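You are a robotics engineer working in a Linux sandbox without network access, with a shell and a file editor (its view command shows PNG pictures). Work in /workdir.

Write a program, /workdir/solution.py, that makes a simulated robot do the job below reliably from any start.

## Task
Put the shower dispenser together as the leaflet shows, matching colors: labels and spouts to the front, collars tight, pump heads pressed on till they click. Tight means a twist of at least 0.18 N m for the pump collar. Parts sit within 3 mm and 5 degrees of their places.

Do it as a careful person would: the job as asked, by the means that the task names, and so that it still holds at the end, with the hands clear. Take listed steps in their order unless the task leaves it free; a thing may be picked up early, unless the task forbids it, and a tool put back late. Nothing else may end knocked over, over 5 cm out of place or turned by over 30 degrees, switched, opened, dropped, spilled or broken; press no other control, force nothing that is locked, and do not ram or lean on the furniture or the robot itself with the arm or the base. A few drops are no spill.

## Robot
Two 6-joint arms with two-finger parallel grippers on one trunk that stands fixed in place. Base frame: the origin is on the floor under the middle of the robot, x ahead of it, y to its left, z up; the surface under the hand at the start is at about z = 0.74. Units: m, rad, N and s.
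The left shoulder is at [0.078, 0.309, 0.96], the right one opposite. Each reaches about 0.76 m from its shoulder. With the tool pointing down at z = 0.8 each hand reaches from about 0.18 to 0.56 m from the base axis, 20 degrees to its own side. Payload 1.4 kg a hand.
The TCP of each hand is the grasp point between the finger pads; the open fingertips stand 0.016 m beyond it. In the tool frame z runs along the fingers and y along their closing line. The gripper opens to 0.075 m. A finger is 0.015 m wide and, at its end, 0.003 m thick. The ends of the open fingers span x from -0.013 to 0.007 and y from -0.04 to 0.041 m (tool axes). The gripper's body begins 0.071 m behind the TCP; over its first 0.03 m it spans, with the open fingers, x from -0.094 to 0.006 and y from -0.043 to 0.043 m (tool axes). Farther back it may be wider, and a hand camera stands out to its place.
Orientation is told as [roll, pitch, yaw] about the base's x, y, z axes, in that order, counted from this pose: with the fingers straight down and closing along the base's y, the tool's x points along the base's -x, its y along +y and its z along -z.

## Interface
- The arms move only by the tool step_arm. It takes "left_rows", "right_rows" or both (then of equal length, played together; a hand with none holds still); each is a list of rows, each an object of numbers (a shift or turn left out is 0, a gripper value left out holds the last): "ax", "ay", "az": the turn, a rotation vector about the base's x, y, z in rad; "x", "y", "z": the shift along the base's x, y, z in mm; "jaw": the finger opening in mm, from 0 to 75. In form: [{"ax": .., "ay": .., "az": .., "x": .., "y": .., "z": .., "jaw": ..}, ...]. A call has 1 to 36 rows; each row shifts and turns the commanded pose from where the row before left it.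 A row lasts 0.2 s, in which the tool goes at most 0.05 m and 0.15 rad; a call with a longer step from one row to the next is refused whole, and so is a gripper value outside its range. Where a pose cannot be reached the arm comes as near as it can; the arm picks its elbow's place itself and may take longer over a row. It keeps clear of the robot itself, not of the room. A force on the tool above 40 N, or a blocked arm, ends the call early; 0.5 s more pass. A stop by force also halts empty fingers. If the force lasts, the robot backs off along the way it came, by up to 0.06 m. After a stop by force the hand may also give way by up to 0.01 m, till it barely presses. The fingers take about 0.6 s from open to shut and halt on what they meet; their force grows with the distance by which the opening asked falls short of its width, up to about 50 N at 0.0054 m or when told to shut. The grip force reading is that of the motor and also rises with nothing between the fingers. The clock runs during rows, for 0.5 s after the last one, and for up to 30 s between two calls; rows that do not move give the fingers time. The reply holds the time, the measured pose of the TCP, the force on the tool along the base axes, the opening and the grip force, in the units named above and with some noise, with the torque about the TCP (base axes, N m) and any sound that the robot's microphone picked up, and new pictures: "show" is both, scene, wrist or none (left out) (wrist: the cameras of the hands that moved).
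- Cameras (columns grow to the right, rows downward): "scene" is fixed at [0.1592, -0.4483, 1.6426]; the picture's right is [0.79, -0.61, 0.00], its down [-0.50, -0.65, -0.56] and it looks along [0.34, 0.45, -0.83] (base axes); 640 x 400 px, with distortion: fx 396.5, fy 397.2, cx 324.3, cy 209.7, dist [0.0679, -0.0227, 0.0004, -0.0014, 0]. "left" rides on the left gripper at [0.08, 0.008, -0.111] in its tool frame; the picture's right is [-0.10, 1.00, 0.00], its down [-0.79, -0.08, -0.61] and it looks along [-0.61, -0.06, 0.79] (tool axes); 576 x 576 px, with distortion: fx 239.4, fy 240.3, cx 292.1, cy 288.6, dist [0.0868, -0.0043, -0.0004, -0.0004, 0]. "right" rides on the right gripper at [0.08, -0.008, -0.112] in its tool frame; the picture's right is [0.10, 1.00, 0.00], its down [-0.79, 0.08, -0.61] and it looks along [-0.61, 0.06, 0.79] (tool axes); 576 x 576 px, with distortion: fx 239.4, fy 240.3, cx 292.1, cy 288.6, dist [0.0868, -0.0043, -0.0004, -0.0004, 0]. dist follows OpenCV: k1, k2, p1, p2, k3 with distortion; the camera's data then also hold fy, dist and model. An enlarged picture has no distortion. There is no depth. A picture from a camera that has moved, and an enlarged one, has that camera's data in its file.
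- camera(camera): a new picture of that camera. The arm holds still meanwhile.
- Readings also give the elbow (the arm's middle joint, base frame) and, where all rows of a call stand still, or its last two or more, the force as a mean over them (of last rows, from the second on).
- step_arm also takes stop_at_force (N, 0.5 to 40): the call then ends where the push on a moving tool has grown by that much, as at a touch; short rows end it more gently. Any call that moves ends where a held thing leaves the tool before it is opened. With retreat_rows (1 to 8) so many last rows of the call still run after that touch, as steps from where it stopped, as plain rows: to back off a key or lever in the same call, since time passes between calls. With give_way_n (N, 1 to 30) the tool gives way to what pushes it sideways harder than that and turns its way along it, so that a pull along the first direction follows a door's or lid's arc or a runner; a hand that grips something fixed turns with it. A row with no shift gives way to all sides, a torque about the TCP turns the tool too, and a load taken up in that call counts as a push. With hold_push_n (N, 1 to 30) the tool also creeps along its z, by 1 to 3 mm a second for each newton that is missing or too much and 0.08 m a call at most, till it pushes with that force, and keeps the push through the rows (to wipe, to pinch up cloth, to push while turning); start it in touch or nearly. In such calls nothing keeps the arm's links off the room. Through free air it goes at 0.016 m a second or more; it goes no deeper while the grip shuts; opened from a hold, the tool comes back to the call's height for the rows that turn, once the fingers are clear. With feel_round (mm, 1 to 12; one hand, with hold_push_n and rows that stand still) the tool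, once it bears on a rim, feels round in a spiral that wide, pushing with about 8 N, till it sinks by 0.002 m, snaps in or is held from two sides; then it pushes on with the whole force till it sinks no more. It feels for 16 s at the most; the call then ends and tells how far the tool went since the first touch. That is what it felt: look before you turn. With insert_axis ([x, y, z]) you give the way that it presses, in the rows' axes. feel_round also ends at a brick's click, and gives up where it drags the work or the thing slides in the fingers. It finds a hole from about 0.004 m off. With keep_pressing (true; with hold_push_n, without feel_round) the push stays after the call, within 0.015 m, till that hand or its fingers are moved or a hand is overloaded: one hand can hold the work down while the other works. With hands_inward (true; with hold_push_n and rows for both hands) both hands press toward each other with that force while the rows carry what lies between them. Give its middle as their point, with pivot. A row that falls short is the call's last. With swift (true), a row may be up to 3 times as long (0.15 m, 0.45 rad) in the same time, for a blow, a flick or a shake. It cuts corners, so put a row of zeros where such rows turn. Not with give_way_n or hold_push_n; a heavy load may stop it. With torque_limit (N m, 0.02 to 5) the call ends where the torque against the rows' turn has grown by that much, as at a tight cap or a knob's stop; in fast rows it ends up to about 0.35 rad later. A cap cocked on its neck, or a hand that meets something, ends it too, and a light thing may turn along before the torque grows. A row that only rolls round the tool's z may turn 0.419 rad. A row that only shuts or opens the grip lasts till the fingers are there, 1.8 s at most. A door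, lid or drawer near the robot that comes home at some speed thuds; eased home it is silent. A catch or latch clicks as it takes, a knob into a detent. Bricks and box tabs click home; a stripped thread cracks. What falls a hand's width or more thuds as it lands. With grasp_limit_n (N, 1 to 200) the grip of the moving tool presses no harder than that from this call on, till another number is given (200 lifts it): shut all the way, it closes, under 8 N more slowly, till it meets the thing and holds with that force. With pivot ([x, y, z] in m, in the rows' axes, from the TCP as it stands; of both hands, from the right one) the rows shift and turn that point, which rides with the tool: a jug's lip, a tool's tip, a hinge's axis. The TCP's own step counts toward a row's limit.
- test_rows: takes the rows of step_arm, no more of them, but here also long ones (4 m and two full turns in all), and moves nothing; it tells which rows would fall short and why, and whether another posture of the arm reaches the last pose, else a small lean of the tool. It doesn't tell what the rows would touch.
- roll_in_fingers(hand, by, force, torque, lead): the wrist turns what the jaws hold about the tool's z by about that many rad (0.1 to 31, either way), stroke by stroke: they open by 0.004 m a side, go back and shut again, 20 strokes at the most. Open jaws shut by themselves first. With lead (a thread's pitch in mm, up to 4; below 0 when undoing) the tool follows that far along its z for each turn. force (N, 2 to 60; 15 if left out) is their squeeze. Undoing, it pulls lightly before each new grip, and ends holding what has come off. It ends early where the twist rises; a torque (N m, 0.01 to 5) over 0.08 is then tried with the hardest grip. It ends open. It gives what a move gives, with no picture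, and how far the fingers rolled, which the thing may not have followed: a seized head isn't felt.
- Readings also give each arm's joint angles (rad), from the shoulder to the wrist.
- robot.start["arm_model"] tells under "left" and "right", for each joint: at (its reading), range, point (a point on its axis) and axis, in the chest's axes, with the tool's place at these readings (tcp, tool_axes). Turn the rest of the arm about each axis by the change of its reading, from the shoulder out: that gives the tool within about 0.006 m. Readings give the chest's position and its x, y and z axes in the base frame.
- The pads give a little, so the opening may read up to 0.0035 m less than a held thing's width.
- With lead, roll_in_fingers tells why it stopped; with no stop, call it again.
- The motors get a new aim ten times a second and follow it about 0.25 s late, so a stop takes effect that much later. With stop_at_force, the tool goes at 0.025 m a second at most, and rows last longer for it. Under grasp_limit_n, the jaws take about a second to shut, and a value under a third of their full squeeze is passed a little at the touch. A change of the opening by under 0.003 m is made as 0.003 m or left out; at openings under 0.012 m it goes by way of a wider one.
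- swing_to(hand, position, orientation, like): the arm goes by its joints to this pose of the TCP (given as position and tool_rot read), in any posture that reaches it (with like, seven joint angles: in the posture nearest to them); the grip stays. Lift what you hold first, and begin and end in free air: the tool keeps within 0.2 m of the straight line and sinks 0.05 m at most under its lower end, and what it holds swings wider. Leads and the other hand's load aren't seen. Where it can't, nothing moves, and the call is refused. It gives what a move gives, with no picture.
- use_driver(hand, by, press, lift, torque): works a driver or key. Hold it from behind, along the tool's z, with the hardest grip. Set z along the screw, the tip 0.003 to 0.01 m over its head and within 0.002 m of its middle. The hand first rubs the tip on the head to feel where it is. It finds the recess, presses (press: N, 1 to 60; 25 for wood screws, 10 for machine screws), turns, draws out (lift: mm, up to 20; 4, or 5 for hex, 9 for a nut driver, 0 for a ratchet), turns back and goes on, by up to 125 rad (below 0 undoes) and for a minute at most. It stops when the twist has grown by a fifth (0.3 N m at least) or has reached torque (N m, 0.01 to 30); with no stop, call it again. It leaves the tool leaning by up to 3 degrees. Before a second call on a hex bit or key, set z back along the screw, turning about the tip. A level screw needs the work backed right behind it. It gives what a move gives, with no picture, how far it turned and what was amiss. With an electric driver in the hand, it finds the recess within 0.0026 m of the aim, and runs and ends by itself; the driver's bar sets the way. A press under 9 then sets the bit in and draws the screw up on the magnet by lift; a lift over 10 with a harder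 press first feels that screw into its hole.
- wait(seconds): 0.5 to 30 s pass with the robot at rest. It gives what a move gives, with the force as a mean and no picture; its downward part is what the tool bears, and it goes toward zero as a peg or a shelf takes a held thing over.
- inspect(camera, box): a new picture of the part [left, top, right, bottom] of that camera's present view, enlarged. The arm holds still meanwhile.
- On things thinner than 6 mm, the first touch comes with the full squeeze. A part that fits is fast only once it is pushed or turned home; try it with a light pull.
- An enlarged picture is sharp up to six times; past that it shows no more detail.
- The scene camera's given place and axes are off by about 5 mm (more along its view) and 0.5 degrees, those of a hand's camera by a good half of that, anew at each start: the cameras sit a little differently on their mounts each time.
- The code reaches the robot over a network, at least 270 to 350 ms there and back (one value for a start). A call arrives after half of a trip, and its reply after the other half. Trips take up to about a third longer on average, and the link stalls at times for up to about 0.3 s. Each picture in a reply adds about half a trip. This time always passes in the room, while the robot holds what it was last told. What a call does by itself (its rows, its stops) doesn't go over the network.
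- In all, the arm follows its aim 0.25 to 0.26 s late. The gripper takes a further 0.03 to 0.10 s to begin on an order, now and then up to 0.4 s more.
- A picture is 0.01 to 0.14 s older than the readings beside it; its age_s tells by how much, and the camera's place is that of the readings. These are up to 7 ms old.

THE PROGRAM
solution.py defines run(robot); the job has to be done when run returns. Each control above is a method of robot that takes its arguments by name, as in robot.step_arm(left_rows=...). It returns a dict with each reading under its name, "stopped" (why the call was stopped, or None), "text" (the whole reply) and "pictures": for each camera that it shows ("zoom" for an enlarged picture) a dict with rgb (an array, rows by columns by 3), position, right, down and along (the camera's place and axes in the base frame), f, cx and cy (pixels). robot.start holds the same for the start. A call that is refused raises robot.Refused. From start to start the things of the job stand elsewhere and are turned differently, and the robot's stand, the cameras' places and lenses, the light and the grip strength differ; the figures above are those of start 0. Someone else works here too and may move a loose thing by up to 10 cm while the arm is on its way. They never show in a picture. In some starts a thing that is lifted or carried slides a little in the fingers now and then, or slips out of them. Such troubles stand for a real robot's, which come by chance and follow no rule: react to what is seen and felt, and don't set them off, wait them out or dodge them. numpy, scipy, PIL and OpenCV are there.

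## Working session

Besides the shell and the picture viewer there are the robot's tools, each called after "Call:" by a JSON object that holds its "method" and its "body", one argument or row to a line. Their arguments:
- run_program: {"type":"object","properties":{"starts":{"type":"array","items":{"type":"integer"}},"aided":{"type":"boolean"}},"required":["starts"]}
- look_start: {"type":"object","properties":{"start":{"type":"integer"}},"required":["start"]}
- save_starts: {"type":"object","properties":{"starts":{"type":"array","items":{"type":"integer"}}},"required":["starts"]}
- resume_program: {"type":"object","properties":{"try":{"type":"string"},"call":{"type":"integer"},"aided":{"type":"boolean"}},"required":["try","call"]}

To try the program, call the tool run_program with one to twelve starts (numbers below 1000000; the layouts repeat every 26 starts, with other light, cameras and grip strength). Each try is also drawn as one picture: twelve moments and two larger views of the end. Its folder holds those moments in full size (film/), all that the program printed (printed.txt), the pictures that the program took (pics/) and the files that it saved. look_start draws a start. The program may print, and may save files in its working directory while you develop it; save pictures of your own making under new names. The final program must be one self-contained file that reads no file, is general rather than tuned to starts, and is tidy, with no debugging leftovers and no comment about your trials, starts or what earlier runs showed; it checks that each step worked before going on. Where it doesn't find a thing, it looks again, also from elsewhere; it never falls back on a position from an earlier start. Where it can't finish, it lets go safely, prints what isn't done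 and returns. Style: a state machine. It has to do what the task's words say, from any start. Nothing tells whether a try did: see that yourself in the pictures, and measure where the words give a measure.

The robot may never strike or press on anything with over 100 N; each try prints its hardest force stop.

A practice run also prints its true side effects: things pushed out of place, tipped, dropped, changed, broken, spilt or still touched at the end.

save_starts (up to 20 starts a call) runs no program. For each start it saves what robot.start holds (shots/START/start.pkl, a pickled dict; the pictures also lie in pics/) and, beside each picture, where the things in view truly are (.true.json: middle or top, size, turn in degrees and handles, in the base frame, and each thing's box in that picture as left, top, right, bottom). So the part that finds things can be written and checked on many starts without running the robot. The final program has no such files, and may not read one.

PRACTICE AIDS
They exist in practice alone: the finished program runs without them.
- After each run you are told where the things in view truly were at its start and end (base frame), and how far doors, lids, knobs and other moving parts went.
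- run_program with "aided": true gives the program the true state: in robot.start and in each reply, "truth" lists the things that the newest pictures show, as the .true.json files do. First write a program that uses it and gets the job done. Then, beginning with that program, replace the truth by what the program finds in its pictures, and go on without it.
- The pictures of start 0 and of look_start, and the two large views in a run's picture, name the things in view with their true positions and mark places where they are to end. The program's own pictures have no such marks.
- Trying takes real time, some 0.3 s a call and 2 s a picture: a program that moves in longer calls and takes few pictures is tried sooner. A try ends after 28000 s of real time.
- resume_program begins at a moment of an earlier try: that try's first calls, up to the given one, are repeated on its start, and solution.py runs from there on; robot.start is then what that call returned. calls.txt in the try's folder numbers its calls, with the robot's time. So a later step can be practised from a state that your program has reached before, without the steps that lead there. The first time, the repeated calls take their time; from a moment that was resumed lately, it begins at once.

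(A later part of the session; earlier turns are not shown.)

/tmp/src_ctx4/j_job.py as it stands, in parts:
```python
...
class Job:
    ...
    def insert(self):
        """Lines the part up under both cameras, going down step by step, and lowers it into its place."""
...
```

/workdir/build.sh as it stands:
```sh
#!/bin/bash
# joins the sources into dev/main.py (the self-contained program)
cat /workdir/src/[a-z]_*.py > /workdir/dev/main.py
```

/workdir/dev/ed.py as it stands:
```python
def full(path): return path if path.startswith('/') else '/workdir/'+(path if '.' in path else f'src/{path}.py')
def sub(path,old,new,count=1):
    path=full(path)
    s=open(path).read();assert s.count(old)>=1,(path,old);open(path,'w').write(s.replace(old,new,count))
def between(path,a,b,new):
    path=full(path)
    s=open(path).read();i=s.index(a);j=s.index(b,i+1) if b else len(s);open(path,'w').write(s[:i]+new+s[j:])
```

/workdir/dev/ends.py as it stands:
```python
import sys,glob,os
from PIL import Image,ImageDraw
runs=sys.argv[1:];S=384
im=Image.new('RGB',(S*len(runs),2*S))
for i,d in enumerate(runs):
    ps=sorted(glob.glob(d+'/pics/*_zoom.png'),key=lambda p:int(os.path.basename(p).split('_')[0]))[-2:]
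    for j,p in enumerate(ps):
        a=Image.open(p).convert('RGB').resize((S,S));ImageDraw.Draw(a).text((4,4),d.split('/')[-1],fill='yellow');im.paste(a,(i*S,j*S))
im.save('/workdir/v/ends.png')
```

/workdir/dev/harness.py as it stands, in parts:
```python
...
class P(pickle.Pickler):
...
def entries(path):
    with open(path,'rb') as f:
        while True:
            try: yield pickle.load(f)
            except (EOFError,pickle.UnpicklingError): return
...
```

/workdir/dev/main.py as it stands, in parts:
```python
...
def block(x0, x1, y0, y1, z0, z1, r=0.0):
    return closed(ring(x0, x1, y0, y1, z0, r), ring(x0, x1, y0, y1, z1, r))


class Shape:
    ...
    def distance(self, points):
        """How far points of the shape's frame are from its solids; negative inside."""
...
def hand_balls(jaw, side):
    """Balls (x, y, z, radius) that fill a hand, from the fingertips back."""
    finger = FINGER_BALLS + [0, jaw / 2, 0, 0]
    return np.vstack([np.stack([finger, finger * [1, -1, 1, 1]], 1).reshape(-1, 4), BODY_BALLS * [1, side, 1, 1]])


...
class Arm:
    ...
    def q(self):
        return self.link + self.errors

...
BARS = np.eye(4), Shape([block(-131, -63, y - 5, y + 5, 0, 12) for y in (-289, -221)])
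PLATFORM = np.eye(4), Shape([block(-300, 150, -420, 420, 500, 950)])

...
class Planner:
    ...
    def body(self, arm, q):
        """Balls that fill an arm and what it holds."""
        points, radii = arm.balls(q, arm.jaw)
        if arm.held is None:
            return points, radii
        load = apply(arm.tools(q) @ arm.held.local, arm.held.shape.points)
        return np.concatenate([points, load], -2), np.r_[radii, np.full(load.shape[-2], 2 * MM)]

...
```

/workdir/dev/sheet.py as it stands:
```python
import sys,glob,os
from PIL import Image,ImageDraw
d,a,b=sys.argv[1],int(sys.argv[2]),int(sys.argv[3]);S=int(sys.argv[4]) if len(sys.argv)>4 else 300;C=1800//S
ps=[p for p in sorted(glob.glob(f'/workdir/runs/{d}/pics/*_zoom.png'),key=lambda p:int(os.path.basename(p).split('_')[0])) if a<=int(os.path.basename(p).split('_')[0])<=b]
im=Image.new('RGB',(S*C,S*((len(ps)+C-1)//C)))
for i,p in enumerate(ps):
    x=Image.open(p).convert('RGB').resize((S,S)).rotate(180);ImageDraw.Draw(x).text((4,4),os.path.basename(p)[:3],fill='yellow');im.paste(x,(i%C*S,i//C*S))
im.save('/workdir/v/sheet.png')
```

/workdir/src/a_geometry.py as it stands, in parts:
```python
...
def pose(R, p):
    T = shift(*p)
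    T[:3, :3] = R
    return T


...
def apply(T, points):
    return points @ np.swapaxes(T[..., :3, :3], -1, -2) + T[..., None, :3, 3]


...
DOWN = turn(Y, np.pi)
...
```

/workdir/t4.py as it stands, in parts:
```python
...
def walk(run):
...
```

```bash
cd /workdir; sed -n 85,160p src/a_geometry.py; sed -n 60,126p src/e_arm.py
```

```text
def length(v):
    return np.linalg.norm(v, axis=-1)


def unit(v):
    return v / (length(v)[..., None] + 1e-30)


def ramp(value, zero, one):
    return np.clip((value - zero) / (one - zero), 0, 1)


def spread(shifts, turns):
    """Standard deviations of a twist, from mm and degrees."""
    return np.r_[np.ones(3) * shifts * MM, np.ones(3) * turns * DEG]


# ---------------------------------------------------------------------------------------------------- kinematics

SIDES = {'left': 1.0, 'right': -1.0}
DOWN = turn(Y, np.pi)
UPPER_ARM, FOREARM, WRIST = 0.264, np.array([0.245, 0.0, 0.06]), 0.074
TCP = np.array([0.044, 0.0, 0.1663])
ELBOW_BEND = np.arctan2(FOREARM[Z], FOREARM[X])
AXES = (Z, Y, Y, Y, X, Z)
LINKS = (np.eye(4), shift(x=0.02), shift(z=UPPER_ARM) @ turn(Y, -np.pi / 2), shift(*FOREARM) @ turn(Y, -np.pi / 2),
         shift(z=-WRIST), np.eye(4))
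LEAST_BEND = 0.28
LOWEST = np.array([-1.9, -1.536, ELBOW_BEND + LEAST_BEND, -1.536, -1.536, -2.059])
HIGHEST = np.array([1.9, 2.059, 2.8, 1.536, 1.536, 2.059])


def chain(base, q):
    """The frames of the six joints and of the tool, for joint angles of shape (..., 6)."""
    frames = [base]
    for k, (link, axis) in enumerate(zip(LINKS, AXES)):
        frames.append(frames[-1] @ link @ turn(axis, q[..., k]))
    return np.stack(frames[1:] + [frames[-1] @ DOWN @ shift(*TCP)], -3)


def joint_twists(frames):
    """The twist that each joint gives the tool, as the columns of a matrix."""
    axes = frames[np.arange(6), :3, AXES]
    return np.c_[np.cross(frames[:6, :3, 3], axes), axes].T


def joints_for(base, tool):
    """Joint angles for tool poses. Out of reach the elbow's angle goes on falling, beyond its limit."""
    T = inverse(base) @ tool
    wrist = T[..., :3, 3] - T[..., :3, :3] @ TCP
    yaw = np.arctan2(wrist[..., Y], wrist[..., X])
    M = turn(Z, -yaw) @ T @ DOWN
    pitch = np.arctan2(M[..., X, Z], M[..., Z, Z])
    out = np.hypot(wrist[..., X], wrist[..., Y]) - LINKS[1][X, 3] + WRIST * np.sin(pitch)
    up = wrist[..., Z] + WRIST * np.cos(pitch)
    fore = length(FOREARM)
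    cosine = (out ** 2 + up ** 2 - UPPER_ARM ** 2 - fore ** 2) / (2 * UPPER_ARM * fore)
    bend = np.arccos(np.clip(cosine, -1, 1)) - np.maximum(cosine - 1, 0)
    shoulder = np.arctan2(out, up) - np.arctan2(fore * np.sin(bend), UPPER_ARM + fore * np.cos(bend))
    elbow = bend + ELBOW_BEND
    return np.stack([yaw, shoulder, elbow, pitch + np.pi - shoulder - elbow, -np.arcsin(np.clip(M[..., Y, Z], -1, 1)),
                     np.arctan2(M[..., Y, X], M[..., Y, Y])], -1)


def within_limits(q):
    """Joint angles brought within their limits. An elbow that is too straight is bent so that the hand draws back."""
    return np.clip(q + np.maximum(LOWEST - q, 0)[..., 2:3] * [0, -0.49, 1, -0.51, 0, 0], LOWEST, HIGHEST)


def leaning(heading, lean):
    """The tool's orientation with a level closing line, leaning from straight down towards the heading."""
    return turn(Z, heading) @ turn(Y, -np.asarray(lean)) @ DOWN


    def tools(self, q):
        return chain(self.base.pose, q)[..., -1, :, :]

    def margin(self, q):
        """How far the joints are from their nearest limit, both as they are and as they are read. The elbow's way to
        the full stretch counts by the reach that it gains."""
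        middle, slack = q - self.offset.value / 2, np.abs(self.offset.value) / 2
        below, above = middle - slack - LOWEST, HIGHEST - middle - slack
        bend = below[..., 2] + LEAST_BEND
        below[..., 2] = 0.75 * (bend * np.abs(bend) - LEAST_BEND ** 2)
        return np.minimum(below, above).min(-1)

    def balls(self, q, jaw):
        """Balls that fill the hand and the forearm, for joint angles of shape (..., 6)."""
        frames = chain(self.base.pose, q)
        hand = hand_balls(jaw, self.side)
        elbow, wrist = frames[..., 2, None, :3, 3], frames[..., 3, None, :3, 3]
        forearm = wrist + (elbow - wrist) * np.array([[0.0], [0.25], [0.5], [0.75]])
        return np.concatenate([apply(frames[..., -1, :, :], hand[:, :3]), forearm], -2), np.r_[hand[:, 3], [0.05] * 4]

    def take_reading(self, tool, moved=False):
        """Works out where the links are from where the motors are, with the play between them."""
        read = joints_for(self.mount, tool)
        frames = chain(self.mount, read)
        weight = np.r_[HAND_WEIGHT, np.cross(apply(frames[-1], HAND_CENTRE[None])[0], HAND_WEIGHT)]
        load = weight @ joint_twists(frames) / STIFFNESS - (self.command - read)
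        link = np.where(np.abs(load) > 0.1 * DEG, read + PLAY * np.sign(load),
                        np.clip(self.link, read - PLAY, read + PLAY))
        gone = np.abs(link - self.link)
        self.wander.fade(np.exp(-gone.max() / 0.5 - np.minimum(gone / DEG, 0.15) - (0.02 if moved else 0.003)))
        self.posture.fade(np.full(6, np.exp(-(gone.max() / 0.8) ** 2)))
        self.link = link

    def take_view(self, camera):
        """Takes the camera's pose that came with a picture: as a reading, or else to mend the drift between the two."""
        if self.resting is None:
            self.take_reading(camera @ inverse(self.eye))
        else:
            self.eye = inverse(self.resting) @ camera

    def commands(self, path):
        """The commands that take the links along a path of angles. Friction is taken up before the start; a joint
        that is to go on keeps the lead at which it sticks now, and one that is to stay gets half of that."""
        steps, lead = np.diff(path, axis=0), self.command - self.link
        ahead = np.abs(path[-1] - path[:-1]) + np.abs(steps)
        fresh = np.where(steps > 0, self.lead[1], self.lead[0]) * (0.8 + 0.2 * ramp(np.abs(steps), 0, DEG))
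        stuck = (np.abs(steps) < DEG) & (lead * fresh > fresh ** 2) & (np.abs(lead) < 1.6 * DEG)
        moving = (ahead > 0.15 * DEG) & (np.abs(steps) > 0.02 * DEG)
        leads = np.where(moving, np.where(stuck, lead, fresh), np.clip(lead / 2, *(self.lead / 2)))
        commands = path[1:] + leads
        if np.abs(leads[0] - lead).max() > 0.8 * DEG:
            commands = np.vstack([path[0] + 0.8 * leads[0], commands])
        return commands - self.errors - SAG * (commands - self.q)

    def give_under(self, q, force, point):
        """By how much the commands must lead at some joint angles for the tool to press with a force at a point."""
        return np.r_[force, np.cross(point, force)] @ joint_twists(chain(self.base.pose, q)) / STIFFNESS

    def learn_friction(self, path):
        """After a free move: notes by how much the joints that went far stay behind their commands."""
        last = path[-1] - path[max(len(path) - 4, 0)]
        steady = (np.abs(last) > 0.8 * DEG) & (last * (path[-1] - path[-2]) > 0)
        for j in np.nonzero(steady)[0]:
            row = int(last[j] > 0)
            self.lead[row, j] += 0.2 * np.clip(self.command[j] - self.link[j] - self.lead[row, j], -DEG, DEG)
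```

```bash
cd /workdir; cat dev/oor.py | head -30; cat > /tmp/b1.py <<'EOF'
import sys,glob;sys.path.insert(0,'/workdir/dev')
from harness import *
ok=[];bad=[]
for d in sorted(glob.glob('/workdir/runs/0[12]*/rec.pkl')):
    if int(d.split('/')[-2][:3])<17: continue
    for n,name,kw,r,_ in entries(d):
        if name!='step_arm': continue
        h='left' if 'left_rows' in kw else 'right';s=1 if h=='left' else -1
        e=np.array(r[h+'_elbow'])*[1,s,1];p=np.array(r[h+'_position'])*[1,s,1];q=r[h+'_joint angles']
        l=[l for l in r['text'].split('\n') if 'out of reach' in l]
        if l and 'body' in l[0]: bad.append((d.split('/')[-2],n,h,e,p,q))
        elif not l: ok.append(np.r_[e,p,q[0]*-s,q[1]])
ok=np.array(ok);pickle.dump((ok,bad),open('/tmp/body.pkl','wb'))
for b in bad: print(*b)
np.set_printoptions(precision=3)
print(len(ok));k=np.argsort(np.hypot(ok[:,0]-.05,ok[:,1]));print(ok[k[:60:2]])
EOF
time python3 /tmp/b1.py; grep -h "stopped" runs/02[45]_*/printed.txt | cut -c1-200
```

```text
import sys;sys.path.insert(0,'/workdir/dev')
from harness import *
run=sys.argv[1];a,b=int(sys.argv[2]),int(sys.argv[3])
cks={e[0]:e for e in entries(f'/workdir/runs/{run}/ck.pkl')}
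prev=None
for n,name,kw,r,_ in entries(f'/workdir/runs/{run}/rec.pkl'):
    if a<=n<=b and name=='step_arm':
        h='left' if 'left_rows' in kw else 'right'
        print(n,h,len(kw[h+'_rows']),[l for l in r['text'].split('\n') if not l.startswith(('left_','right_','chest','time_s'))],{k:v for k,v in r.items() if 'reach' in k})
        print('  end joints',np.degrees(r[h+'_joint angles']).round(1),r[h+'_position'],r[h+'_tool_rot'])
        mount=shift(0.06,0.3*SIDES[h],0.96)
        T=pose(Rotation.from_euler('xyz',prev[h+'_tool_rot']).as_matrix(),prev[h+'_position'])@DOWN
        print('  start',np.degrees(joints_for(mount,T)).round(1))
        for row in kw[h+'_rows']:
            T=pose(Rotation.from_rotvec([row['ax'],row['ay'],row['az']]).as_matrix()@T[:3,:3],T[:3,3]+np.array([row['x'],row['y'],row['z']])*1e-3)
            print('    ',np.degrees(joints_for(mount,T)).round(1),T[:3,3].round(3))
        T=pose(Rotation.from_euler('xyz',r[h+'_tool_rot']).as_matrix(),r[h+'_position'])@DOWN
        print('  read',np.degrees(joints_for(mount,T)).round(1))
    prev=r if 'left_position' in r else prev
    if n>b: break
027_start7 22 right [0.17 0.09 1.12] [ 0.3  -0.14  0.79] [1.096, 0.937, 0.0, 1.201, 0.778, 1.885, 0.929]
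027_start7 23 right [0.17 0.09 1.12] [ 0.3  -0.14  0.79] [1.096, 0.937, 0.0, 1.201, 0.778, 1.885, 0.929]
027_start7 31 right [0.17 0.09 1.12] [ 0.3  -0.14  0.79] [1.105, 0.937, 0.0, 1.199, 0.791, 1.89, 0.93]
027_start7 38 right [0.15 0.11 1.14] [ 0.3  -0.13  0.8 ] [1.114, 0.819, 0.0, 1.396, 0.578, 1.913, 0.749]
027_start7 44 right [0.16 0.09 1.12] [ 0.3  -0.14  0.8 ] [1.108, 0.929, 0.0, 1.201, 0.794, 1.885, 0.932]
8412
[[ 0.162  0.055  1.057  0.363 -0.079  0.826 -1.176  1.196]
 [ 0.163  0.062  1.072  0.303 -0.214  0.777  1.161  1.133]
 [ 0.164  0.061  1.068  0.303 -0.216  0.773  1.161  1.15 ]
 [ 0.164  0.061  1.069  0.303 -0.216  0.775  1.161  1.147]
 [ 0.164  0.062  1.071  0.304 -0.216  0.777  1.161  1.138]
 [ 0.163  0.065  1.078  0.302 -0.215  0.817  1.157  1.108]
 [ 0.149  0.09   1.123  0.268  0.019  0.783 -1.168  0.908]
 [ 0.144  0.096  1.132  0.383 -0.106  0.823 -1.18   0.86 ]
 [ 0.162  0.075  1.095  0.413 -0.134  0.798 -1.147  1.033]
 [ 0.167  0.068  1.08   0.295 -0.188  0.781  1.14   1.101]
 [ 0.168  0.068  1.078  0.294 -0.182  0.775  1.134  1.107]
 [ 0.166  0.074  1.09   0.295 -0.183  0.813  1.131  1.054]
 [ 0.169  0.071  1.083  0.34  -0.229  0.783  1.127  1.087]
 [ 0.169  0.071  1.082  0.342 -0.232  0.783  1.127  1.089]
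 [ 0.164  0.08   1.101  0.3   -0.173  0.779  1.127  1.009]
 [ 0.165  0.079  1.099  0.341 -0.229  0.832  1.127  1.018]
 [ 0.164  0.081  1.101  0.301 -0.175  0.782  1.127  1.005]
 [ 0.144  0.104  1.14   0.268  0.019  0.83  -1.168  0.819]
 [ 0.173  0.071  1.08   0.297 -0.235  0.787 -1.112  1.096]
 [ 0.173  0.071  1.081  0.295 -0.233  0.785 -1.114  1.096]
 [ 0.161  0.089  1.115  0.299 -0.17   0.826  1.126  0.942]
 [ 0.171  0.075  1.089  0.295 -0.233  0.815 -1.11   1.063]
 [ 0.168  0.08   1.098  0.286 -0.166  0.8    1.115  1.023]
 [ 0.165  0.092  1.116  0.302 -0.135  0.792  1.101  0.937]
 [ 0.164  0.095  1.12   0.301 -0.137  0.802  1.103  0.92 ]
 [ 0.159  0.101  1.13   0.282 -0.138  0.779  1.11   0.873]
 [ 0.182  0.072  1.074  0.348 -0.239  0.765  1.08   1.124]
 [ 0.182  0.073  1.074  0.349 -0.238  0.765  1.079  1.124]
 [ 0.155  0.109  1.14   0.279 -0.132  0.805  1.11   0.82 ]
 [ 0.167  0.096  1.119  0.308 -0.134  0.803  1.087  0.923]]
Trouble in the state grasp: the left arm was stopped: left hand out of reach, approached as far as the arm can
Trouble in the state carry: the left arm was stopped: left hand out of reach, approached as far as the arm can
Trouble in the state carry: the left arm was stopped: stopped in row 29 (left hand): the held thing left the tool; the commanded pose is now the measured one
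Trouble in the state approach: the left arm was stopped: left hand out of reach, approached as far as the arm can
Trouble in the state carry: the right arm was stopped: stopped in row 6 (right hand): the held thing left the tool; the commanded pose is now the measured one
real	0m7.178s
user	0m1.400s
sys	0m1.850s
```

```bash
cd /workdir; cat > /tmp/b2.py <<'EOF'
import sys,glob;sys.path.insert(0,'/workdir/dev')
from harness import *
np.set_printoptions(precision=3)
ok=[]
for d in sorted(glob.glob('/workdir/runs/0[12]*/rec.pkl')):
    if int(d.split('/')[-2][:3])<17: continue
    for n,name,kw,r,_ in entries(d):
        if name!='step_arm': continue
        h='left' if 'left_rows' in kw else 'right';s=1 if h=='left' else -1
        T=pose(Rotation.from_euler('xyz',r[h+'_tool_rot']).as_matrix(),r[h+'_position'])@DOWN
        b=hand_balls(.04,s);P=apply(T,b[:,:3]);g=PLATFORM[1].distance(P)-b[:,3];k=g.argmin()
        l=[l for l in r['text'].split('\n') if 'out of reach' in l]
        if l: print(d.split('/')[-2],n,h,'%.0f'%(g[k]*1e3),k,P[k],l[0][58:150])
        else: ok.append((round(g[k]*1e3),k,d.split('/')[-2],n,h,P[k]))
ok.sort(key=lambda e:e[0])
for e in ok[:40]: print(*e)
EOF
python3 /tmp/b2.py
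```

```text
019_start53 444 left 234 50 [0.401 0.044 0.919] row 1 (row 1: the arm can't take that pose from this posture; short by 0.0 m and 0.087 rad)
019_start53 445 left 243 50 [ 0.41  -0.021  0.915] row 5 (row 5: the arm can't take that pose from this posture; short by 0.002 m and 0.087 rad
019_start53 448 left 240 50 [ 0.407 -0.024  0.926] row 1 (row 1: the arm can't take that pose from this posture; short by 0.006 m and 0.017 rad
019_start53 449 left 241 50 [ 0.408 -0.019  0.939] row 2 (row 2: the arm can't take that pose from this posture; short by 0.009 m and 0.105 rad
019_start53 450 left 237 50 [ 0.404 -0.014  0.942] row 1 (row 1: the arm can't take that pose from this posture; short by 0.002 m and 0.07 rad)
019_start53 451 left 235 50 [ 0.402 -0.004  0.947] row 1 (row 1: the arm can't take that pose from this posture; short by 0.004 m and 0.052 rad
020_start58 308 left 138 50 [0.305 0.024 0.92 ] row 14 (row 14: the arm would meet the other arm; short by 0.015 m and 0.017 rad)
020_start63 178 left 122 50 [0.246 0.211 1.051] row 8 (row 8: the arm would meet the other arm; short by 0.006 m and 0.017 rad)
020_start63 202 left 75 50 [0.185 0.111 1.035] row 4 (row 4: the arm would meet the other arm; short by 0.004 m and 0.0 rad)
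022_start20 195 left 192 29 [ 0.358 -0.133  0.879] row 2 (row 2: the arm would meet the other arm; short by 0.006 m and 0.0 rad)
022_start20 197 left 184 29 [ 0.35  -0.124  0.882] row 2 (row 2: the arm would meet the other arm; short by 0.012 m and 0.017 rad)
022_start42 310 left 143 50 [0.295 0.035 1.017] row 14 (row 14: the arm would meet the other arm; short by 0.024 m and 0.017 rad)
023_start55 163 left 179 29 [ 0.345 -0.166  0.896] row 15 (row 15: the arm would meet the other arm; short by 0.028 m and 0.035 rad)
023_start55 165 right 320 28 [ 0.453 -0.208  1.096]  row 1 (row 1: the arm would meet the other arm; short by 0.007 m and 0.035 rad)
027_start7 22 right 12 50 [0.179 0.112 0.873]  row 4 (row 4: the arm would meet the robot's body; short by 0.004 m and 0.0 rad)
027_start7 23 right 12 50 [0.179 0.112 0.873]  row 1 (row 1: the arm would meet the robot's body; short by 0.008 m and 0.017 rad)
027_start7 31 right 9 50 [0.176 0.112 0.874]  row 2 (row 2: the arm would meet the robot's body; short by 0.005 m and 0.0 rad)
027_start7 38 right 11 50 [0.178 0.085 0.871]  row 20 (row 20: the arm would meet the robot's body; short by 0.006 m and 0.0 rad)
027_start7 44 right 6 50 [0.173 0.112 0.877]  row 3 (row 3: the arm would meet the robot's body; short by 0.006 m and 0.0 rad)
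6 50 027_start7 45 right [0.173 0.113 0.875]
8 50 027_start7 42 right [0.175 0.112 0.884]
9 50 027_start7 29 right [0.176 0.112 0.883]
10 50 027_start7 32 right [0.177 0.111 0.873]
15 50 018_start33 603 left [0.182 0.36  0.891]
16 50 027_start7 20 right [0.183 0.108 0.885]
17 47 020_start63 107 left [0.21  0.047 0.966]
18 50 018_start33 609 left [0.185 0.361 0.911]
19 34 020_start63 192 right [0.185 0.064 0.934]
20 50 018_start33 605 left [0.187 0.362 0.865]
20 50 018_start33 607 left [0.187 0.362 0.86 ]
20 50 018_start33 608 left [0.187 0.361 0.86 ]
20 34 020_start63 191 right [0.186 0.064 0.938]
21 34 020_start63 193 right [0.185 0.062 0.962]
21 50 020_start63 566 left [0.187 0.427 0.915]
21 50 023_start61 596 left [0.188 0.064 0.876]
22 50 020_start63 562 left [0.188 0.427 0.868]
22 50 020_start63 565 left [0.189 0.427 0.864]
22 50 020_start63 633 left [0.188 0.431 0.905]
22 50 020_start63 635 left [0.187 0.431 0.88 ]
22 50 020_start63 637 left [0.187 0.432 0.879]
23 50 018_start33 590 right [0.19  0.095 0.893]
23 47 020_start63 109 left [0.218 0.046 0.941]
23 47 020_start63 110 left [0.218 0.045 0.942]
23 34 020_start63 189 right [0.186 0.066 0.964]
23 50 020_start63 560 left [0.189 0.426 0.891]
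23 50 020_start63 564 left [0.189 0.427 0.864]
23 50 020_start63 696 left [0.19  0.022 0.893]
23 50 023_start61 598 left [0.19  0.064 0.855]
24 50 020_start63 638 left [0.189 0.433 0.878]
24 50 020_start63 640 left [0.189 0.432 0.928]
24 50 023_start61 600 left [0.191 0.064 0.852]
24 50 023_start61 601 left [0.191 0.063 0.851]
24 50 023_start61 602 left [0.191 0.064 0.899]
25 34 020_start63 185 right [0.191 0.068 0.939]
25 34 020_start63 186 right [0.191 0.068 0.939]
25 50 020_start63 639 left [0.19  0.433 0.877]
25 50 020_start63 715 left [0.192 0.023 0.893]
25 50 027_start7 25 right [0.18  0.108 0.979]
26 34 020_start63 183 right [0.192 0.068 0.944]
```

```bash
cd /workdir; python3 - <<'EOF'
import sys;sys.path.insert(0,'/workdir/dev')
from ed import *
sub('g_world','block(-300, 150, -420, 420, 500, 950)','block(-300, 162, -420, 420, 500, 950)')
EOF
./build.sh; (for s in 6 16 26 0; do python3 dev/mock.py $s $((s+1)); done > /tmp/ma.txt 2>&1 &) ; for s in 7 17 27 2; do python3 dev/mock.py $s $((s+1)); done; sleep 5; cat /tmp/ma.txt; python3 dev/sheet.py 027_start14 59 99 300
```

```text
The dispenser is together.
7 [0.4  0.13] placed 14  t=901 cpu=37 pics=196 trL1 boL15 boL7 boL15 yoL12 puL48 puL54 puR41 coL10 coL31 coL28 orL18 heL12 heL12 {('left', 'pump 2'): (-3, 317)}  [5, 5, 6]
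The dispenser is together.
17 [0.4  0.13] placed 14  t=912 cpu=44 pics=201 trL2 boL16 boL14 boL0 yoL12 puL48 puL54 puR42 coL29 coL22 coR29 orL1* heL12 heL12 orL18 {('left', 'pump 2'): (-3, 315), ('left', 'pump 3'): (-2, 360)}  [5, 5, 6]
The dispenser is together.
27 [0.4  0.13] placed 14  t=929 cpu=54 pics=195 trL1 boL7 boL1 boL30* boR36 yoL12 puL48 puL54 puR41 coL6 coL24 coR34 orL18 heL12 heL12 {('left', 'pump 2'): (-2, 322)}  [5, 5, 6]
The dispenser is together.
2 [0.45 0.13] placed 14  t=905 cpu=42 pics=196 trL2 boL22 boL15 boL14 yoL23 puL53 puL60 puR48 coL16 coL34 coL42 orL30 heL1* heL18 heL24 {('left', 'pump 2'): (-2, 418)}  [6, 6, 7]
The dispenser is together.
6 [0.4  0.03] placed 14  t=899 cpu=38 pics=196 trL1 boL30 boL14 boL7 yoL30 puR48 puR36 puR29 coL28 coR28 coR29 orL30 heL24 heL18   [5, 6, 6]
The dispenser is together.
16 [0.4  0.03] placed 14  t=1001 cpu=62 pics=217 trR2 boL23 boL22* boL30* boL67 boL15 yoR30 puR47 puR36 puR29 coL28 coR28 coR16 orR42 heR30 heL18  ['align: the label of the teal bottle is on another side'] [6, 6, 6]
The dispenser is together.
26 [0.4  0.03] placed 14  t=977 cpu=45 pics=213 trL1 boL29 boL23* boL15 boR30 yoR30 puR48 puR36 puR30 coL28 coR30 coR18 orL30 heL24 heL18  ['align: the label of the purple bottle is on another side'] [6, 6, 6]
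```

View /workdir/v/sheet.png

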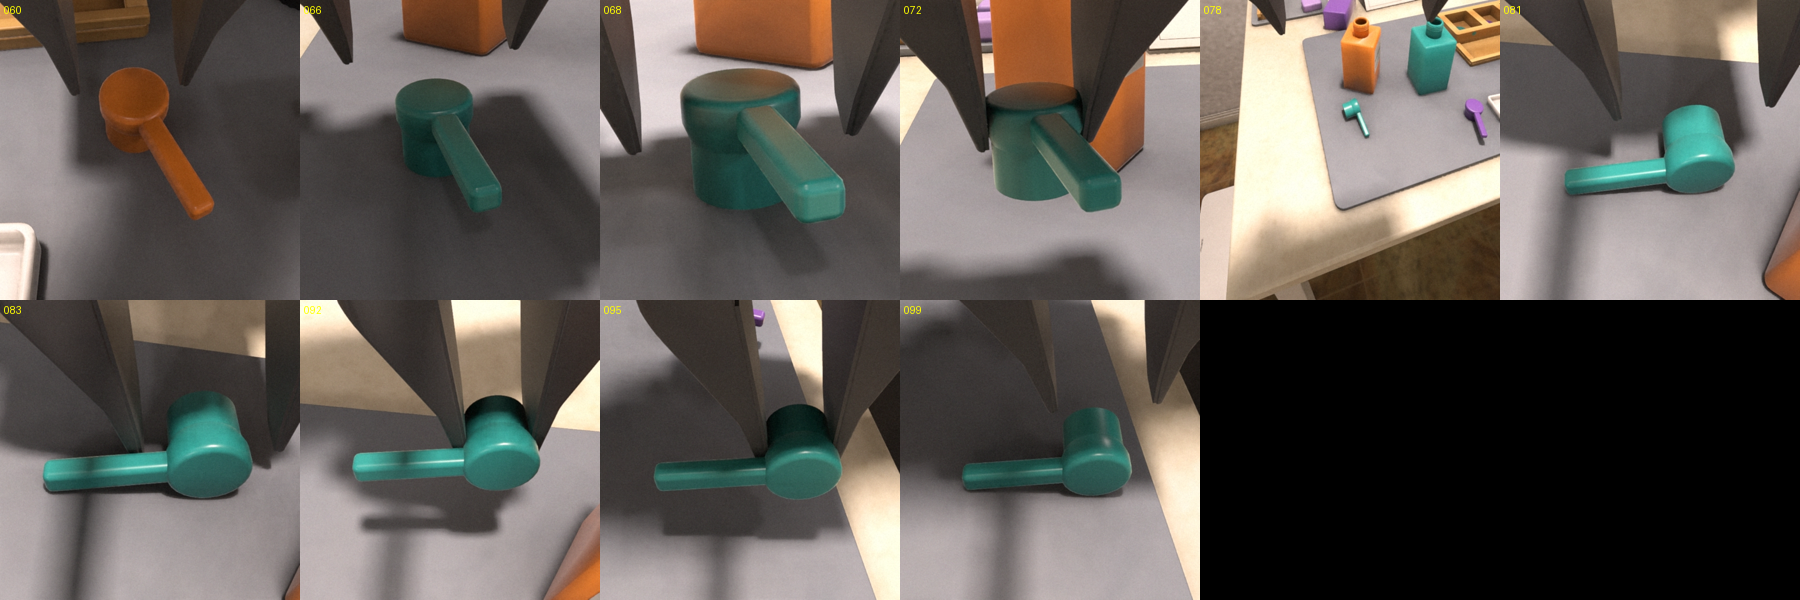

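```bash
cd /workdir; ./build.sh; cp dev/main.py solution.py; rm -rf src_v2; cp -r src src_v2; awk 'length>120{print FILENAME": "FNR}' solution.py; python3 -m pyflakes solution.py 2>/dev/null; python3 -c "
import ast,re
s=open('solution.py').read();t=ast.parse(s)
names=[n.name for n in ast.walk(t) if isinstance(n,(ast.FunctionDef,ast.ClassDef))]+[x.id for n in t.body if isinstance(n,ast.Assign) for tg in n.targets for x in ast.walk(tg) if isinstance(x,ast.Name)]
print([n for n in names if len(re.findall(r'\b'+n+r'\b',s))<2])"; grep -n "open(\|pickle\|import" solution.py; free -m
```

```text
['run', '__post_init__']
9:from dataclasses import dataclass, field
10:from functools import lru_cache
11:from itertools import permutations
13:import cv2
14:import numpy as np
15:from scipy.spatial.transform import Rotation
               total        used        free      shared  buff/cache   available
Mem:            3984         508        2945          13         783        3476
Swap:              0           0           0
```

Call:
{"method": "run_program", "body": {
  "starts": [1080,1067,1068,1073,1077,1089]
}}

```text
start 1080: the program ran to its end; ended at 1320 s after 769 calls; force stops 0; side effects: none; picture: runs/028_start1080/film.png
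truly, at the start (base frame, m): square shampoo bottle middle [0.476, 0.278, 0.812], turned 87.0 degrees; dip tube pump middle [0.608, -0.13, 0.831], turned -90.0 degrees; square conditioner bottle middle [0.726, 0.363, 0.766], turned 61.0 degrees; dip tube pump middle [0.608, -0.18, 0.831], turned -90.0 degrees; square body wash bottle middle [0.512, 0.382, 0.812], turned -34.0 degrees; dip tube pump middle [0.608, -0.23, 0.831], turned -90.0 degrees; bamboo neck yoke middle [0.403, -0.175, 0.763], turned -90.0 degrees; long drip trough middle [0.382, 0.118, 0.755], turned -95.0 degrees; pump collar middle [0.503, -0.11, 0.757], turned -90.0 degrees; teal pump head middle [0.382, 0.396, 0.759], turned -75.0 degrees; pump collar middle [0.503, -0.175, 0.757], turned -90.0 degrees; purple pump head middle [0.382, 0.251, 0.759], turned -110.0 degrees; pump collar middle [0.503, -0.24, 0.757], turned -90.0 degrees; orange pump head middle [0.381, 0.325, 0.759], turned -90.0 degrees; dispenser board middle [0.498, 0.08, 0.803], turned -90.0 degrees; bamboo dispenser holder middle [0.542, 0.08, 0.766], turned -90.0 degrees
truly, at the end (base frame, m): square shampoo bottle middle [0.541, 0.147, 0.82], turned -90.0 degrees; dip tube pump middle [0.541, 0.147, 0.849], turned -68.0 degrees; square conditioner bottle middle [0.541, 0.079, 0.82], turned -90.0 degrees; dip tube pump middle [0.541, 0.08, 0.849], turned -75.0 degrees; square body wash bottle middle [0.541, 0.012, 0.82], turned -90.0 degrees; dip tube pump middle [0.542, 0.012, 0.849], turned -73.0 degrees; bamboo neck yoke middle [0.541, 0.08, 0.864], turned -90.0 degrees; long drip trough middle [0.483, 0.08, 0.763], turned -89.0 degrees; pump collar middle [0.541, 0.147, 0.881], turned -60.0 degrees; teal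 pump head middle [0.525, 0.147, 0.92], turned -91.0 degrees; pump collar middle [0.541, 0.079, 0.881], turned -71.0 degrees; purple pump head middle [0.524, 0.08, 0.92], turned -92.0 degrees; pump collar middle [0.541, 0.012, 0.881], turned -79.0 degrees; orange pump head middle [0.525, 0.012, 0.92], turned -92.0 degrees
Trouble in the state grasp: the left arm was stopped: left hand out of reach, approached as far as the arm can
Trouble in the state approach: the left arm was stopped: left hand out of reach, approached as far as the arm can
The dispenser is together.

start 1067: the program ran to its end; ended at 1199 s after 676 calls; force stops 0; side effects: none; picture: runs/028_start1067/film.png
truly, at the start (base frame, m): square shampoo bottle middle [0.462, 0.283, 0.812], turned -26.0 degrees; dip tube pump middle [0.608, -0.23, 0.831], turned -90.0 degrees; square conditioner bottle middle [0.566, 0.26, 0.812], turned 179.0 degrees; dip tube pump middle [0.608, -0.28, 0.831], turned -90.0 degrees; square body wash bottle middle [0.762, 0.257, 0.766], turned 85.0 degrees; dip tube pump middle [0.608, -0.33, 0.831], turned -90.0 degrees; bamboo neck yoke middle [0.403, -0.275, 0.763], turned -90.0 degrees; long drip trough middle [0.409, 0.008, 0.755], turned -73.0 degrees; pump collar middle [0.522, -0.222, 0.757], turned 148.0 degrees; teal pump head middle [0.382, 0.296, 0.759], turned -75.0 degrees; pump collar middle [0.503, -0.275, 0.757], turned -90.0 degrees; purple pump head middle [0.382, 0.151, 0.759], turned -110.0 degrees; pump collar middle [0.503, -0.34, 0.757], turned -90.0 degrees; orange pump head middle [0.42, 0.215, 0.759], turned 77.0 degrees; dispenser board middle [0.498, -0.02, 0.803], turned -90.0 degrees; bamboo dispenser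 holder middle [0.543, -0.02, 0.766], turned -90.0 degrees
truly, at the end (base frame, m): square shampoo bottle middle [0.536, 0.041, 0.82], turned -91.0 degrees; dip tube pump middle [0.536, 0.041, 0.849], turned -46.0 degrees; square conditioner bottle middle [0.536, -0.025, 0.82], turned -91.0 degrees; dip tube pump middle [0.536, -0.025, 0.849], turned -70.0 degrees; square body wash bottle middle [0.534, -0.094, 0.82], turned -91.0 degrees; dip tube pump middle [0.534, -0.094, 0.849], turned -75.0 degrees; bamboo neck yoke middle [0.535, -0.026, 0.864], turned -90.0 degrees; long drip trough middle [0.477, -0.026, 0.763], turned -91.0 degrees; pump collar middle [0.536, 0.041, 0.881], turned 138.0 degrees; teal pump head middle [0.519, 0.042, 0.92], turned -91.0 degrees; pump collar middle [0.536, -0.025, 0.881], turned -80.0 degrees; purple pump head middle [0.519, -0.025, 0.92], turned -89.0 degrees; pump collar middle [0.534, -0.094, 0.881], turned -82.0 degrees; orange pump head middle [0.517, -0.094, 0.92], turned -91.0 degrees
Trouble in the state approach: the collar 1 is not where it was seen
The dispenser is together.

start 1068: the program ran to its end; ended at 1211 s after 653 calls; force stops 0; side effects: none; picture: runs/028_start1068/film.png
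truly, at the start (base frame, m): square shampoo bottle middle [0.425, 0.417, 0.812], turned -150.0 degrees; dip tube pump middle [0.558, -0.08, 0.831], turned -90.0 degrees; square conditioner bottle middle [0.665, 0.451, 0.785], turned -89.0 degrees; dip tube pump middle [0.558, -0.13, 0.831], turned -90.0 degrees; square body wash bottle middle [0.513, 0.298, 0.812], turned 3.0 degrees; dip tube pump middle [0.558, -0.18, 0.831], turned -90.0 degrees; bamboo neck yoke middle [0.353, -0.125, 0.763], turned -90.0 degrees; long drip trough middle [0.333, 0.13, 0.755], turned -90.0 degrees; pump collar middle [0.453, -0.06, 0.757], turned -90.0 degrees; teal pump head middle [0.332, 0.446, 0.759], turned -75.0 degrees; pump collar middle [0.453, -0.125, 0.757], turned -90.0 degrees; purple pump head middle [0.332, 0.301, 0.759], turned -110.0 degrees; pump collar middle [0.435, -0.173, 0.757], turned -10.0 degrees; orange pump head middle [0.331, 0.375, 0.759], turned -90.0 degrees; dispenser board middle [0.448, 0.13, 0.803], turned -90.0 degrees; bamboo dispenser holder middle [0.492, 0.13, 0.766], turned -90.0 degrees
truly, at the end (base frame, m): square shampoo bottle middle [0.522, 0.199, 0.82], turned -93.0 degrees; dip tube pump middle [0.521, 0.199, 0.849], turned -68.0 degrees; square conditioner bottle middle [0.518, 0.132, 0.82], turned -93.0 degrees; dip tube pump middle [0.519, 0.131, 0.849], turned -73.0 degrees; square body wash bottle middle [0.516, 0.063, 0.82], turned -93.0 degrees; dip tube pump middle [0.515, 0.064, 0.849], turned -72.0 degrees; bamboo neck yoke middle [0.517, 0.132, 0.864], turned -93.0 degrees; long drip trough middle [0.46, 0.134, 0.763], turned -92.0 degrees; pump collar middle [0.522, 0.199, 0.881], turned -122.0 degrees;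 teal pump head middle [0.504, 0.2, 0.92], turned -94.0 degrees; pump collar middle [0.518, 0.132, 0.881], turned -80.0 degrees; purple pump head middle [0.502, 0.132, 0.92], turned -94.0 degrees; pump collar middle [0.516, 0.063, 0.881], turned -22.0 degrees; orange pump head middle [0.498, 0.065, 0.92], turned -94.0 degrees; dispenser board middle [0.444, 0.132, 0.803], turned -90.0 degrees; bamboo dispenser holder middle [0.492, 0.133, 0.766], turned -93.0 degrees
Trouble in the state approach: the purple bottle is not where it was seen
Trouble in the state approach: the purple bottle is not where it was seen
Trouble in the state approach: the purple bottle is not where it was seen
Trouble in the state grasp: the purple bottle is not between the fingers
Trouble in the state approach: the purple bottle is not where it was seen
Trouble in the state approach: the purple bottle is not where it was seen
Trouble in the state approach: the purple bottle is not where it was seen
Trouble in the state approach: the purple bottle is not where it was seen
Trouble in the state approach: the left arm was stopped: left hand out of reach, approached as far as the arm can
The dispenser is together.

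start 1073: the program ran to its end; ended at 1003 s after 588 calls; force stops 0; side effects: none; picture: runs/028_start1073/film.png
truly, at the start (base frame, m): square shampoo bottle middle [0.38, 0.159, 0.812], turned -104.0 degrees; dip tube pump middle [0.508, -0.23, 0.831], turned -90.0 degrees; square conditioner bottle middle [0.542, 0.267, 0.812], turned 58.0 degrees; dip tube pump middle [0.508, -0.28, 0.831], turned -90.0 degrees; square body wash bottle middle [0.538, 0.134, 0.812], turned -4.0 degrees; dip tube pump middle [0.508, -0.33, 0.831], turned -90.0 degrees; bamboo neck yoke middle [0.303, -0.275, 0.763], turned -90.0 degrees; long drip trough middle [0.258, 0.011, 0.755], turned 97.0 degrees; pump collar middle [0.396, -0.217, 0.757], turned -135.0 degrees; teal pump head middle [0.282, 0.296, 0.759], turned -75.0 degrees; pump collar middle [0.403, -0.275, 0.757], turned -90.0 degrees; purple pump head middle [0.282, 0.151, 0.759], turned -110.0 degrees; pump collar middle [0.403, -0.34, 0.757], turned -90.0 degrees; orange pump head middle [0.281, 0.225, 0.759], turned -90.0 degrees; dispenser board middle [0.398, -0.02, 0.803], turned -90.0 degrees; bamboo dispenser holder middle [0.443, -0.02, 0.766], turned -90.0 degrees
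truly, at the end (base frame, m): square shampoo bottle middle [0.469, 0.048, 0.82], turned -92.0 degrees; dip tube pump middle [0.469, 0.048, 0.849], turned -69.0 degrees; square conditioner bottle middle [0.468, -0.021, 0.82], turned -92.0 degrees; dip tube pump middle [0.468, -0.021, 0.849], turned -53.0 degrees; square body wash bottle middle [0.468, -0.088, 0.82], turned -91.0 degrees; dip tube pump middle [0.469, -0.088, 0.849], turned -51.0 degrees; bamboo neck yoke middle [0.469, -0.02, 0.864], turned -90.0 degrees; long drip trough middle [0.41, -0.02, 0.763], turned 89.0 degrees; pump collar middle [0.469, 0.048, 0.881], turned -132.0 degrees; teal pump head middle [0.452, 0.049, 0.92], turned -92.0 degrees; pump collar middle [0.468, -0.021, 0.881], turned -84.0 degrees; purple pump head middle [0.452, -0.021, 0.92], turned -92.0 degrees; pump collar middle [0.468, -0.088, 0.881], turned -79.0 degrees; orange pump head middle [0.452, -0.088, 0.92], turned -92.0 degrees
Trouble in the state reach: the collar 2 is not where it should be
The dispenser is together.

start 1077: the program ran to its end; ended at 1172 s after 631 calls; force stops 0; side effects: none; picture: runs/028_start1077/film.png
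truly, at the start (base frame, m): square shampoo bottle middle [0.615, 0.468, 0.785], turned -174.0 degrees; dip tube pump middle [0.508, -0.08, 0.831], turned -90.0 degrees; square conditioner bottle middle [0.391, 0.335, 0.812], turned 109.0 degrees; dip tube pump middle [0.508, -0.13, 0.831], turned -90.0 degrees; square body wash bottle middle [0.527, 0.324, 0.812], turned 175.0 degrees; dip tube pump middle [0.508, -0.18, 0.831], turned -90.0 degrees; bamboo neck yoke middle [0.303, -0.125, 0.763], turned -90.0 degrees; long drip trough middle [0.324, 0.154, 0.755], turned 99.0 degrees; pump collar middle [0.403, -0.06, 0.757], turned -90.0 degrees; teal pump head middle [0.282, 0.446, 0.759], turned -75.0 degrees; pump collar middle [0.403, -0.125, 0.757], turned -90.0 degrees; purple pump head middle [0.3, 0.319, 0.759], turned 125.0 degrees; pump collar middle [0.4, -0.201, 0.757], turned 53.0 degrees; orange pump head middle [0.281, 0.375, 0.759], turned -90.0 degrees; dispenser board middle [0.398, 0.13, 0.803], turned -90.0 degrees; bamboo dispenser holder middle [0.443, 0.13, 0.766], turned -90.0 degrees
truly, at the end (base frame, m): square shampoo bottle middle [0.47, 0.199, 0.82], turned -92.0 degrees; dip tube pump middle [0.47, 0.199, 0.849], turned -74.0 degrees; square conditioner bottle middle [0.469, 0.131, 0.82], turned -92.0 degrees; dip tube pump middle [0.469, 0.131, 0.849], turned -47.0 degrees; square body wash bottle middle [0.466, 0.063, 0.82], turned -92.0 degrees; dip tube pump middle [0.466, 0.063, 0.849], turned -70.0 degrees; bamboo neck yoke middle [0.47, 0.132, 0.864], turned -92.0 degrees; long drip trough middle [0.411, 0.131, 0.763], turned 88.0 degrees; pump collar middle [0.47, 0.199, 0.881], turned -41.0 degrees; teal pump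 head middle [0.453, 0.2, 0.92], turned -94.0 degrees; pump collar middle [0.469, 0.131, 0.881], turned -65.0 degrees; purple pump head middle [0.452, 0.131, 0.92], turned -91.0 degrees; pump collar middle [0.466, 0.063, 0.881], turned 52.0 degrees; orange pump head middle [0.449, 0.063, 0.92], turned -92.0 degrees; bamboo dispenser holder middle [0.443, 0.131, 0.766], turned -92.0 degrees; dispenser board middle [0.398, 0.13, 0.803], turned -90.0 degrees
Trouble in the state approach: the orange bottle is not where it was seen
Trouble in the state align: the label of the teal bottle is on another side
Trouble in the state align: the label of the orange bottle is on another side
The dispenser is together.

start 1089: the program ran to its end; ended at 1325 s after 773 calls; force stops 0; side effects: none; picture: runs/028_start1089/film.png
truly, at the start (base frame, m): square shampoo bottle middle [0.472, 0.183, 0.812], turned -7.0 degrees; dip tube pump middle [0.558, -0.18, 0.831], turned -90.0 degrees; square conditioner bottle middle [0.661, 0.27, 0.794], turned -173.0 degrees; dip tube pump middle [0.558, -0.23, 0.831], turned -90.0 degrees; square body wash bottle middle [0.592, 0.192, 0.812], turned -95.0 degrees; dip tube pump middle [0.558, -0.28, 0.831], turned -90.0 degrees; bamboo neck yoke middle [0.353, -0.225, 0.763], turned -90.0 degrees; long drip trough middle [0.333, 0.03, 0.755], turned -90.0 degrees; pump collar middle [0.462, -0.143, 0.757], turned -69.0 degrees; teal pump head middle [0.344, 0.355, 0.759], turned 126.0 degrees; pump collar middle [0.453, -0.225, 0.757], turned -90.0 degrees; purple pump head middle [0.332, 0.201, 0.759], turned -110.0 degrees; pump collar middle [0.453, -0.29, 0.757], turned -90.0 degrees; orange pump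 head middle [0.331, 0.275, 0.759], turned -90.0 degrees; dispenser board middle [0.448, 0.03, 0.803], turned -90.0 degrees; bamboo dispenser holder middle [0.492, 0.03, 0.766], turned -90.0 degrees
truly, at the end (base frame, m): square shampoo bottle middle [0.52, 0.098, 0.82], turned -91.0 degrees; dip tube pump middle [0.52, 0.098, 0.849], turned -71.0 degrees; square conditioner bottle middle [0.519, 0.03, 0.82], turned -91.0 degrees; dip tube pump middle [0.52, 0.03, 0.849], turned -71.0 degrees; square body wash bottle middle [0.519, -0.037, 0.82], turned -90.0 degrees; dip tube pump middle [0.519, -0.037, 0.849], turned -74.0 degrees; bamboo neck yoke middle [0.52, 0.031, 0.864], turned -90.0 degrees; long drip trough middle [0.461, 0.029, 0.763], turned -90.0 degrees; pump collar middle [0.52, 0.098, 0.881], turned -86.0 degrees; teal pump head middle [0.504, 0.099, 0.92], turned -91.0 degrees; pump collar middle [0.519, 0.03, 0.881], turned -77.0 degrees; purple pump head middle [0.503, 0.031, 0.92], turned -92.0 degrees; pump collar middle [0.519, -0.037, 0.881], turned -83.0 degrees; orange pump head middle [0.502, -0.037, 0.92], turned -90.0 degrees
Trouble in the state grasp: the purple bottle is not between the fingers
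Trouble in the state grasp: the purple bottle is not between the fingers
Trouble in the state align: the label of the purple bottle is on another side
Trouble in the state press: the right arm was stopped: stopped in row 1 (right hand): the arm was blocked; the commanded pose is now the measured one
Trouble in the state press: the right arm was stopped: stopped in row 1 (right hand): the arm was blocked; the commanded pose is now the measured one
Trouble in the state approach: the purple head is not where it was seen
The dispenser is together.
```

```bash
cd /workdir; python3 dev/ends.py runs/028_*; for d in runs/0*_start{2,28,54,23,21,11,37,63,163}; do [ -f $d/printed.txt ] && echo "== $d" && cut -c1-120 $d/printed.txt | head -8; done 2>/dev/null | tail -60; python3 dev/sheet.py 028_start1068 0 175 225; ls runs/028_start1068 runs/028_start1068/pics | head -30
```

```text
== runs/007_start2
2.4 3.3 2.3 3.0 2.7 3.7 2.6 2.7 3.2 3.0 2.4 2.9 3.7 2.6 3.8 2.6 3.3 2.9 2.6 2.4 3.6 2.6 3.1 2.6 z 3.2 z 2.8 s 3.4
z 3.0 6274.211227416992 497.8106117248535 71
== runs/027_start2
orange head failures 0 tilt 22 ([0.342, 0.359, 0.756], -56.0, 23) 31
rss 156
== runs/011_start28
False True None [[-0.44, -0.71, -0.83, -0.72, -0.7, -0.61], [0.49, 0.8, 0.47, 0.76, 0.69, 0.62]]
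== runs/019_start54
80 verify the trough is not in its place
174 grasp the purple bottle is not between the fingers
The dispenser is together.
== runs/024_start23
Trouble in the state grasp: the purple bottle is not between the fingers
Trouble in the state align: the label of the purple bottle is on another side
Trouble in the state grasp: the purple bottle is not between the fingers
The dispenser is together.
== runs/024_start21
Trouble in the state approach: the collar 3 is not where it was seen
The dispenser is together.
== runs/027_start21
teal head failures 0 tilt 23 ([0.364, -0.174, 0.756], -47.0, 23) 28
rss 289
== runs/011_start37
True True None [[-0.46, -0.75, -0.7, -0.68, -0.62, -0.55], [0.41, 0.69, 0.45, 0.7, 0.78, 0.69]]
== runs/020_start63
178 approach the left arm was stopped: left hand out of reach, approached as far as the arm can
202 grasp the left arm was stopped: left hand out of reach, approached as far as the arm can
617 align out of the reach of the left arm
4399 align out of the reach of the left arm
The dispenser is together.
== runs/019_start163
124 grasp the purple bottle is not in the hand as it should be
The dispenser is together.
runs/028_start1068:
calls.txt
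film
film.png
pics
printed.txt
solution.py

runs/028_start1068/pics:
000_left.json
000_left.png
000_right.json
000_right.png
000_scene.json
000_scene.png
001_zoom.json
001_zoom.png
002_zoom.json
002_zoom.png
004_zoom.json
004_zoom.png
007_zoom.json
007_zoom.png
009_zoom.json
009_zoom.png
012_zoom.json
012_zoom.png
013_zoom.json
013_zoom.png
016_zoom.json
```

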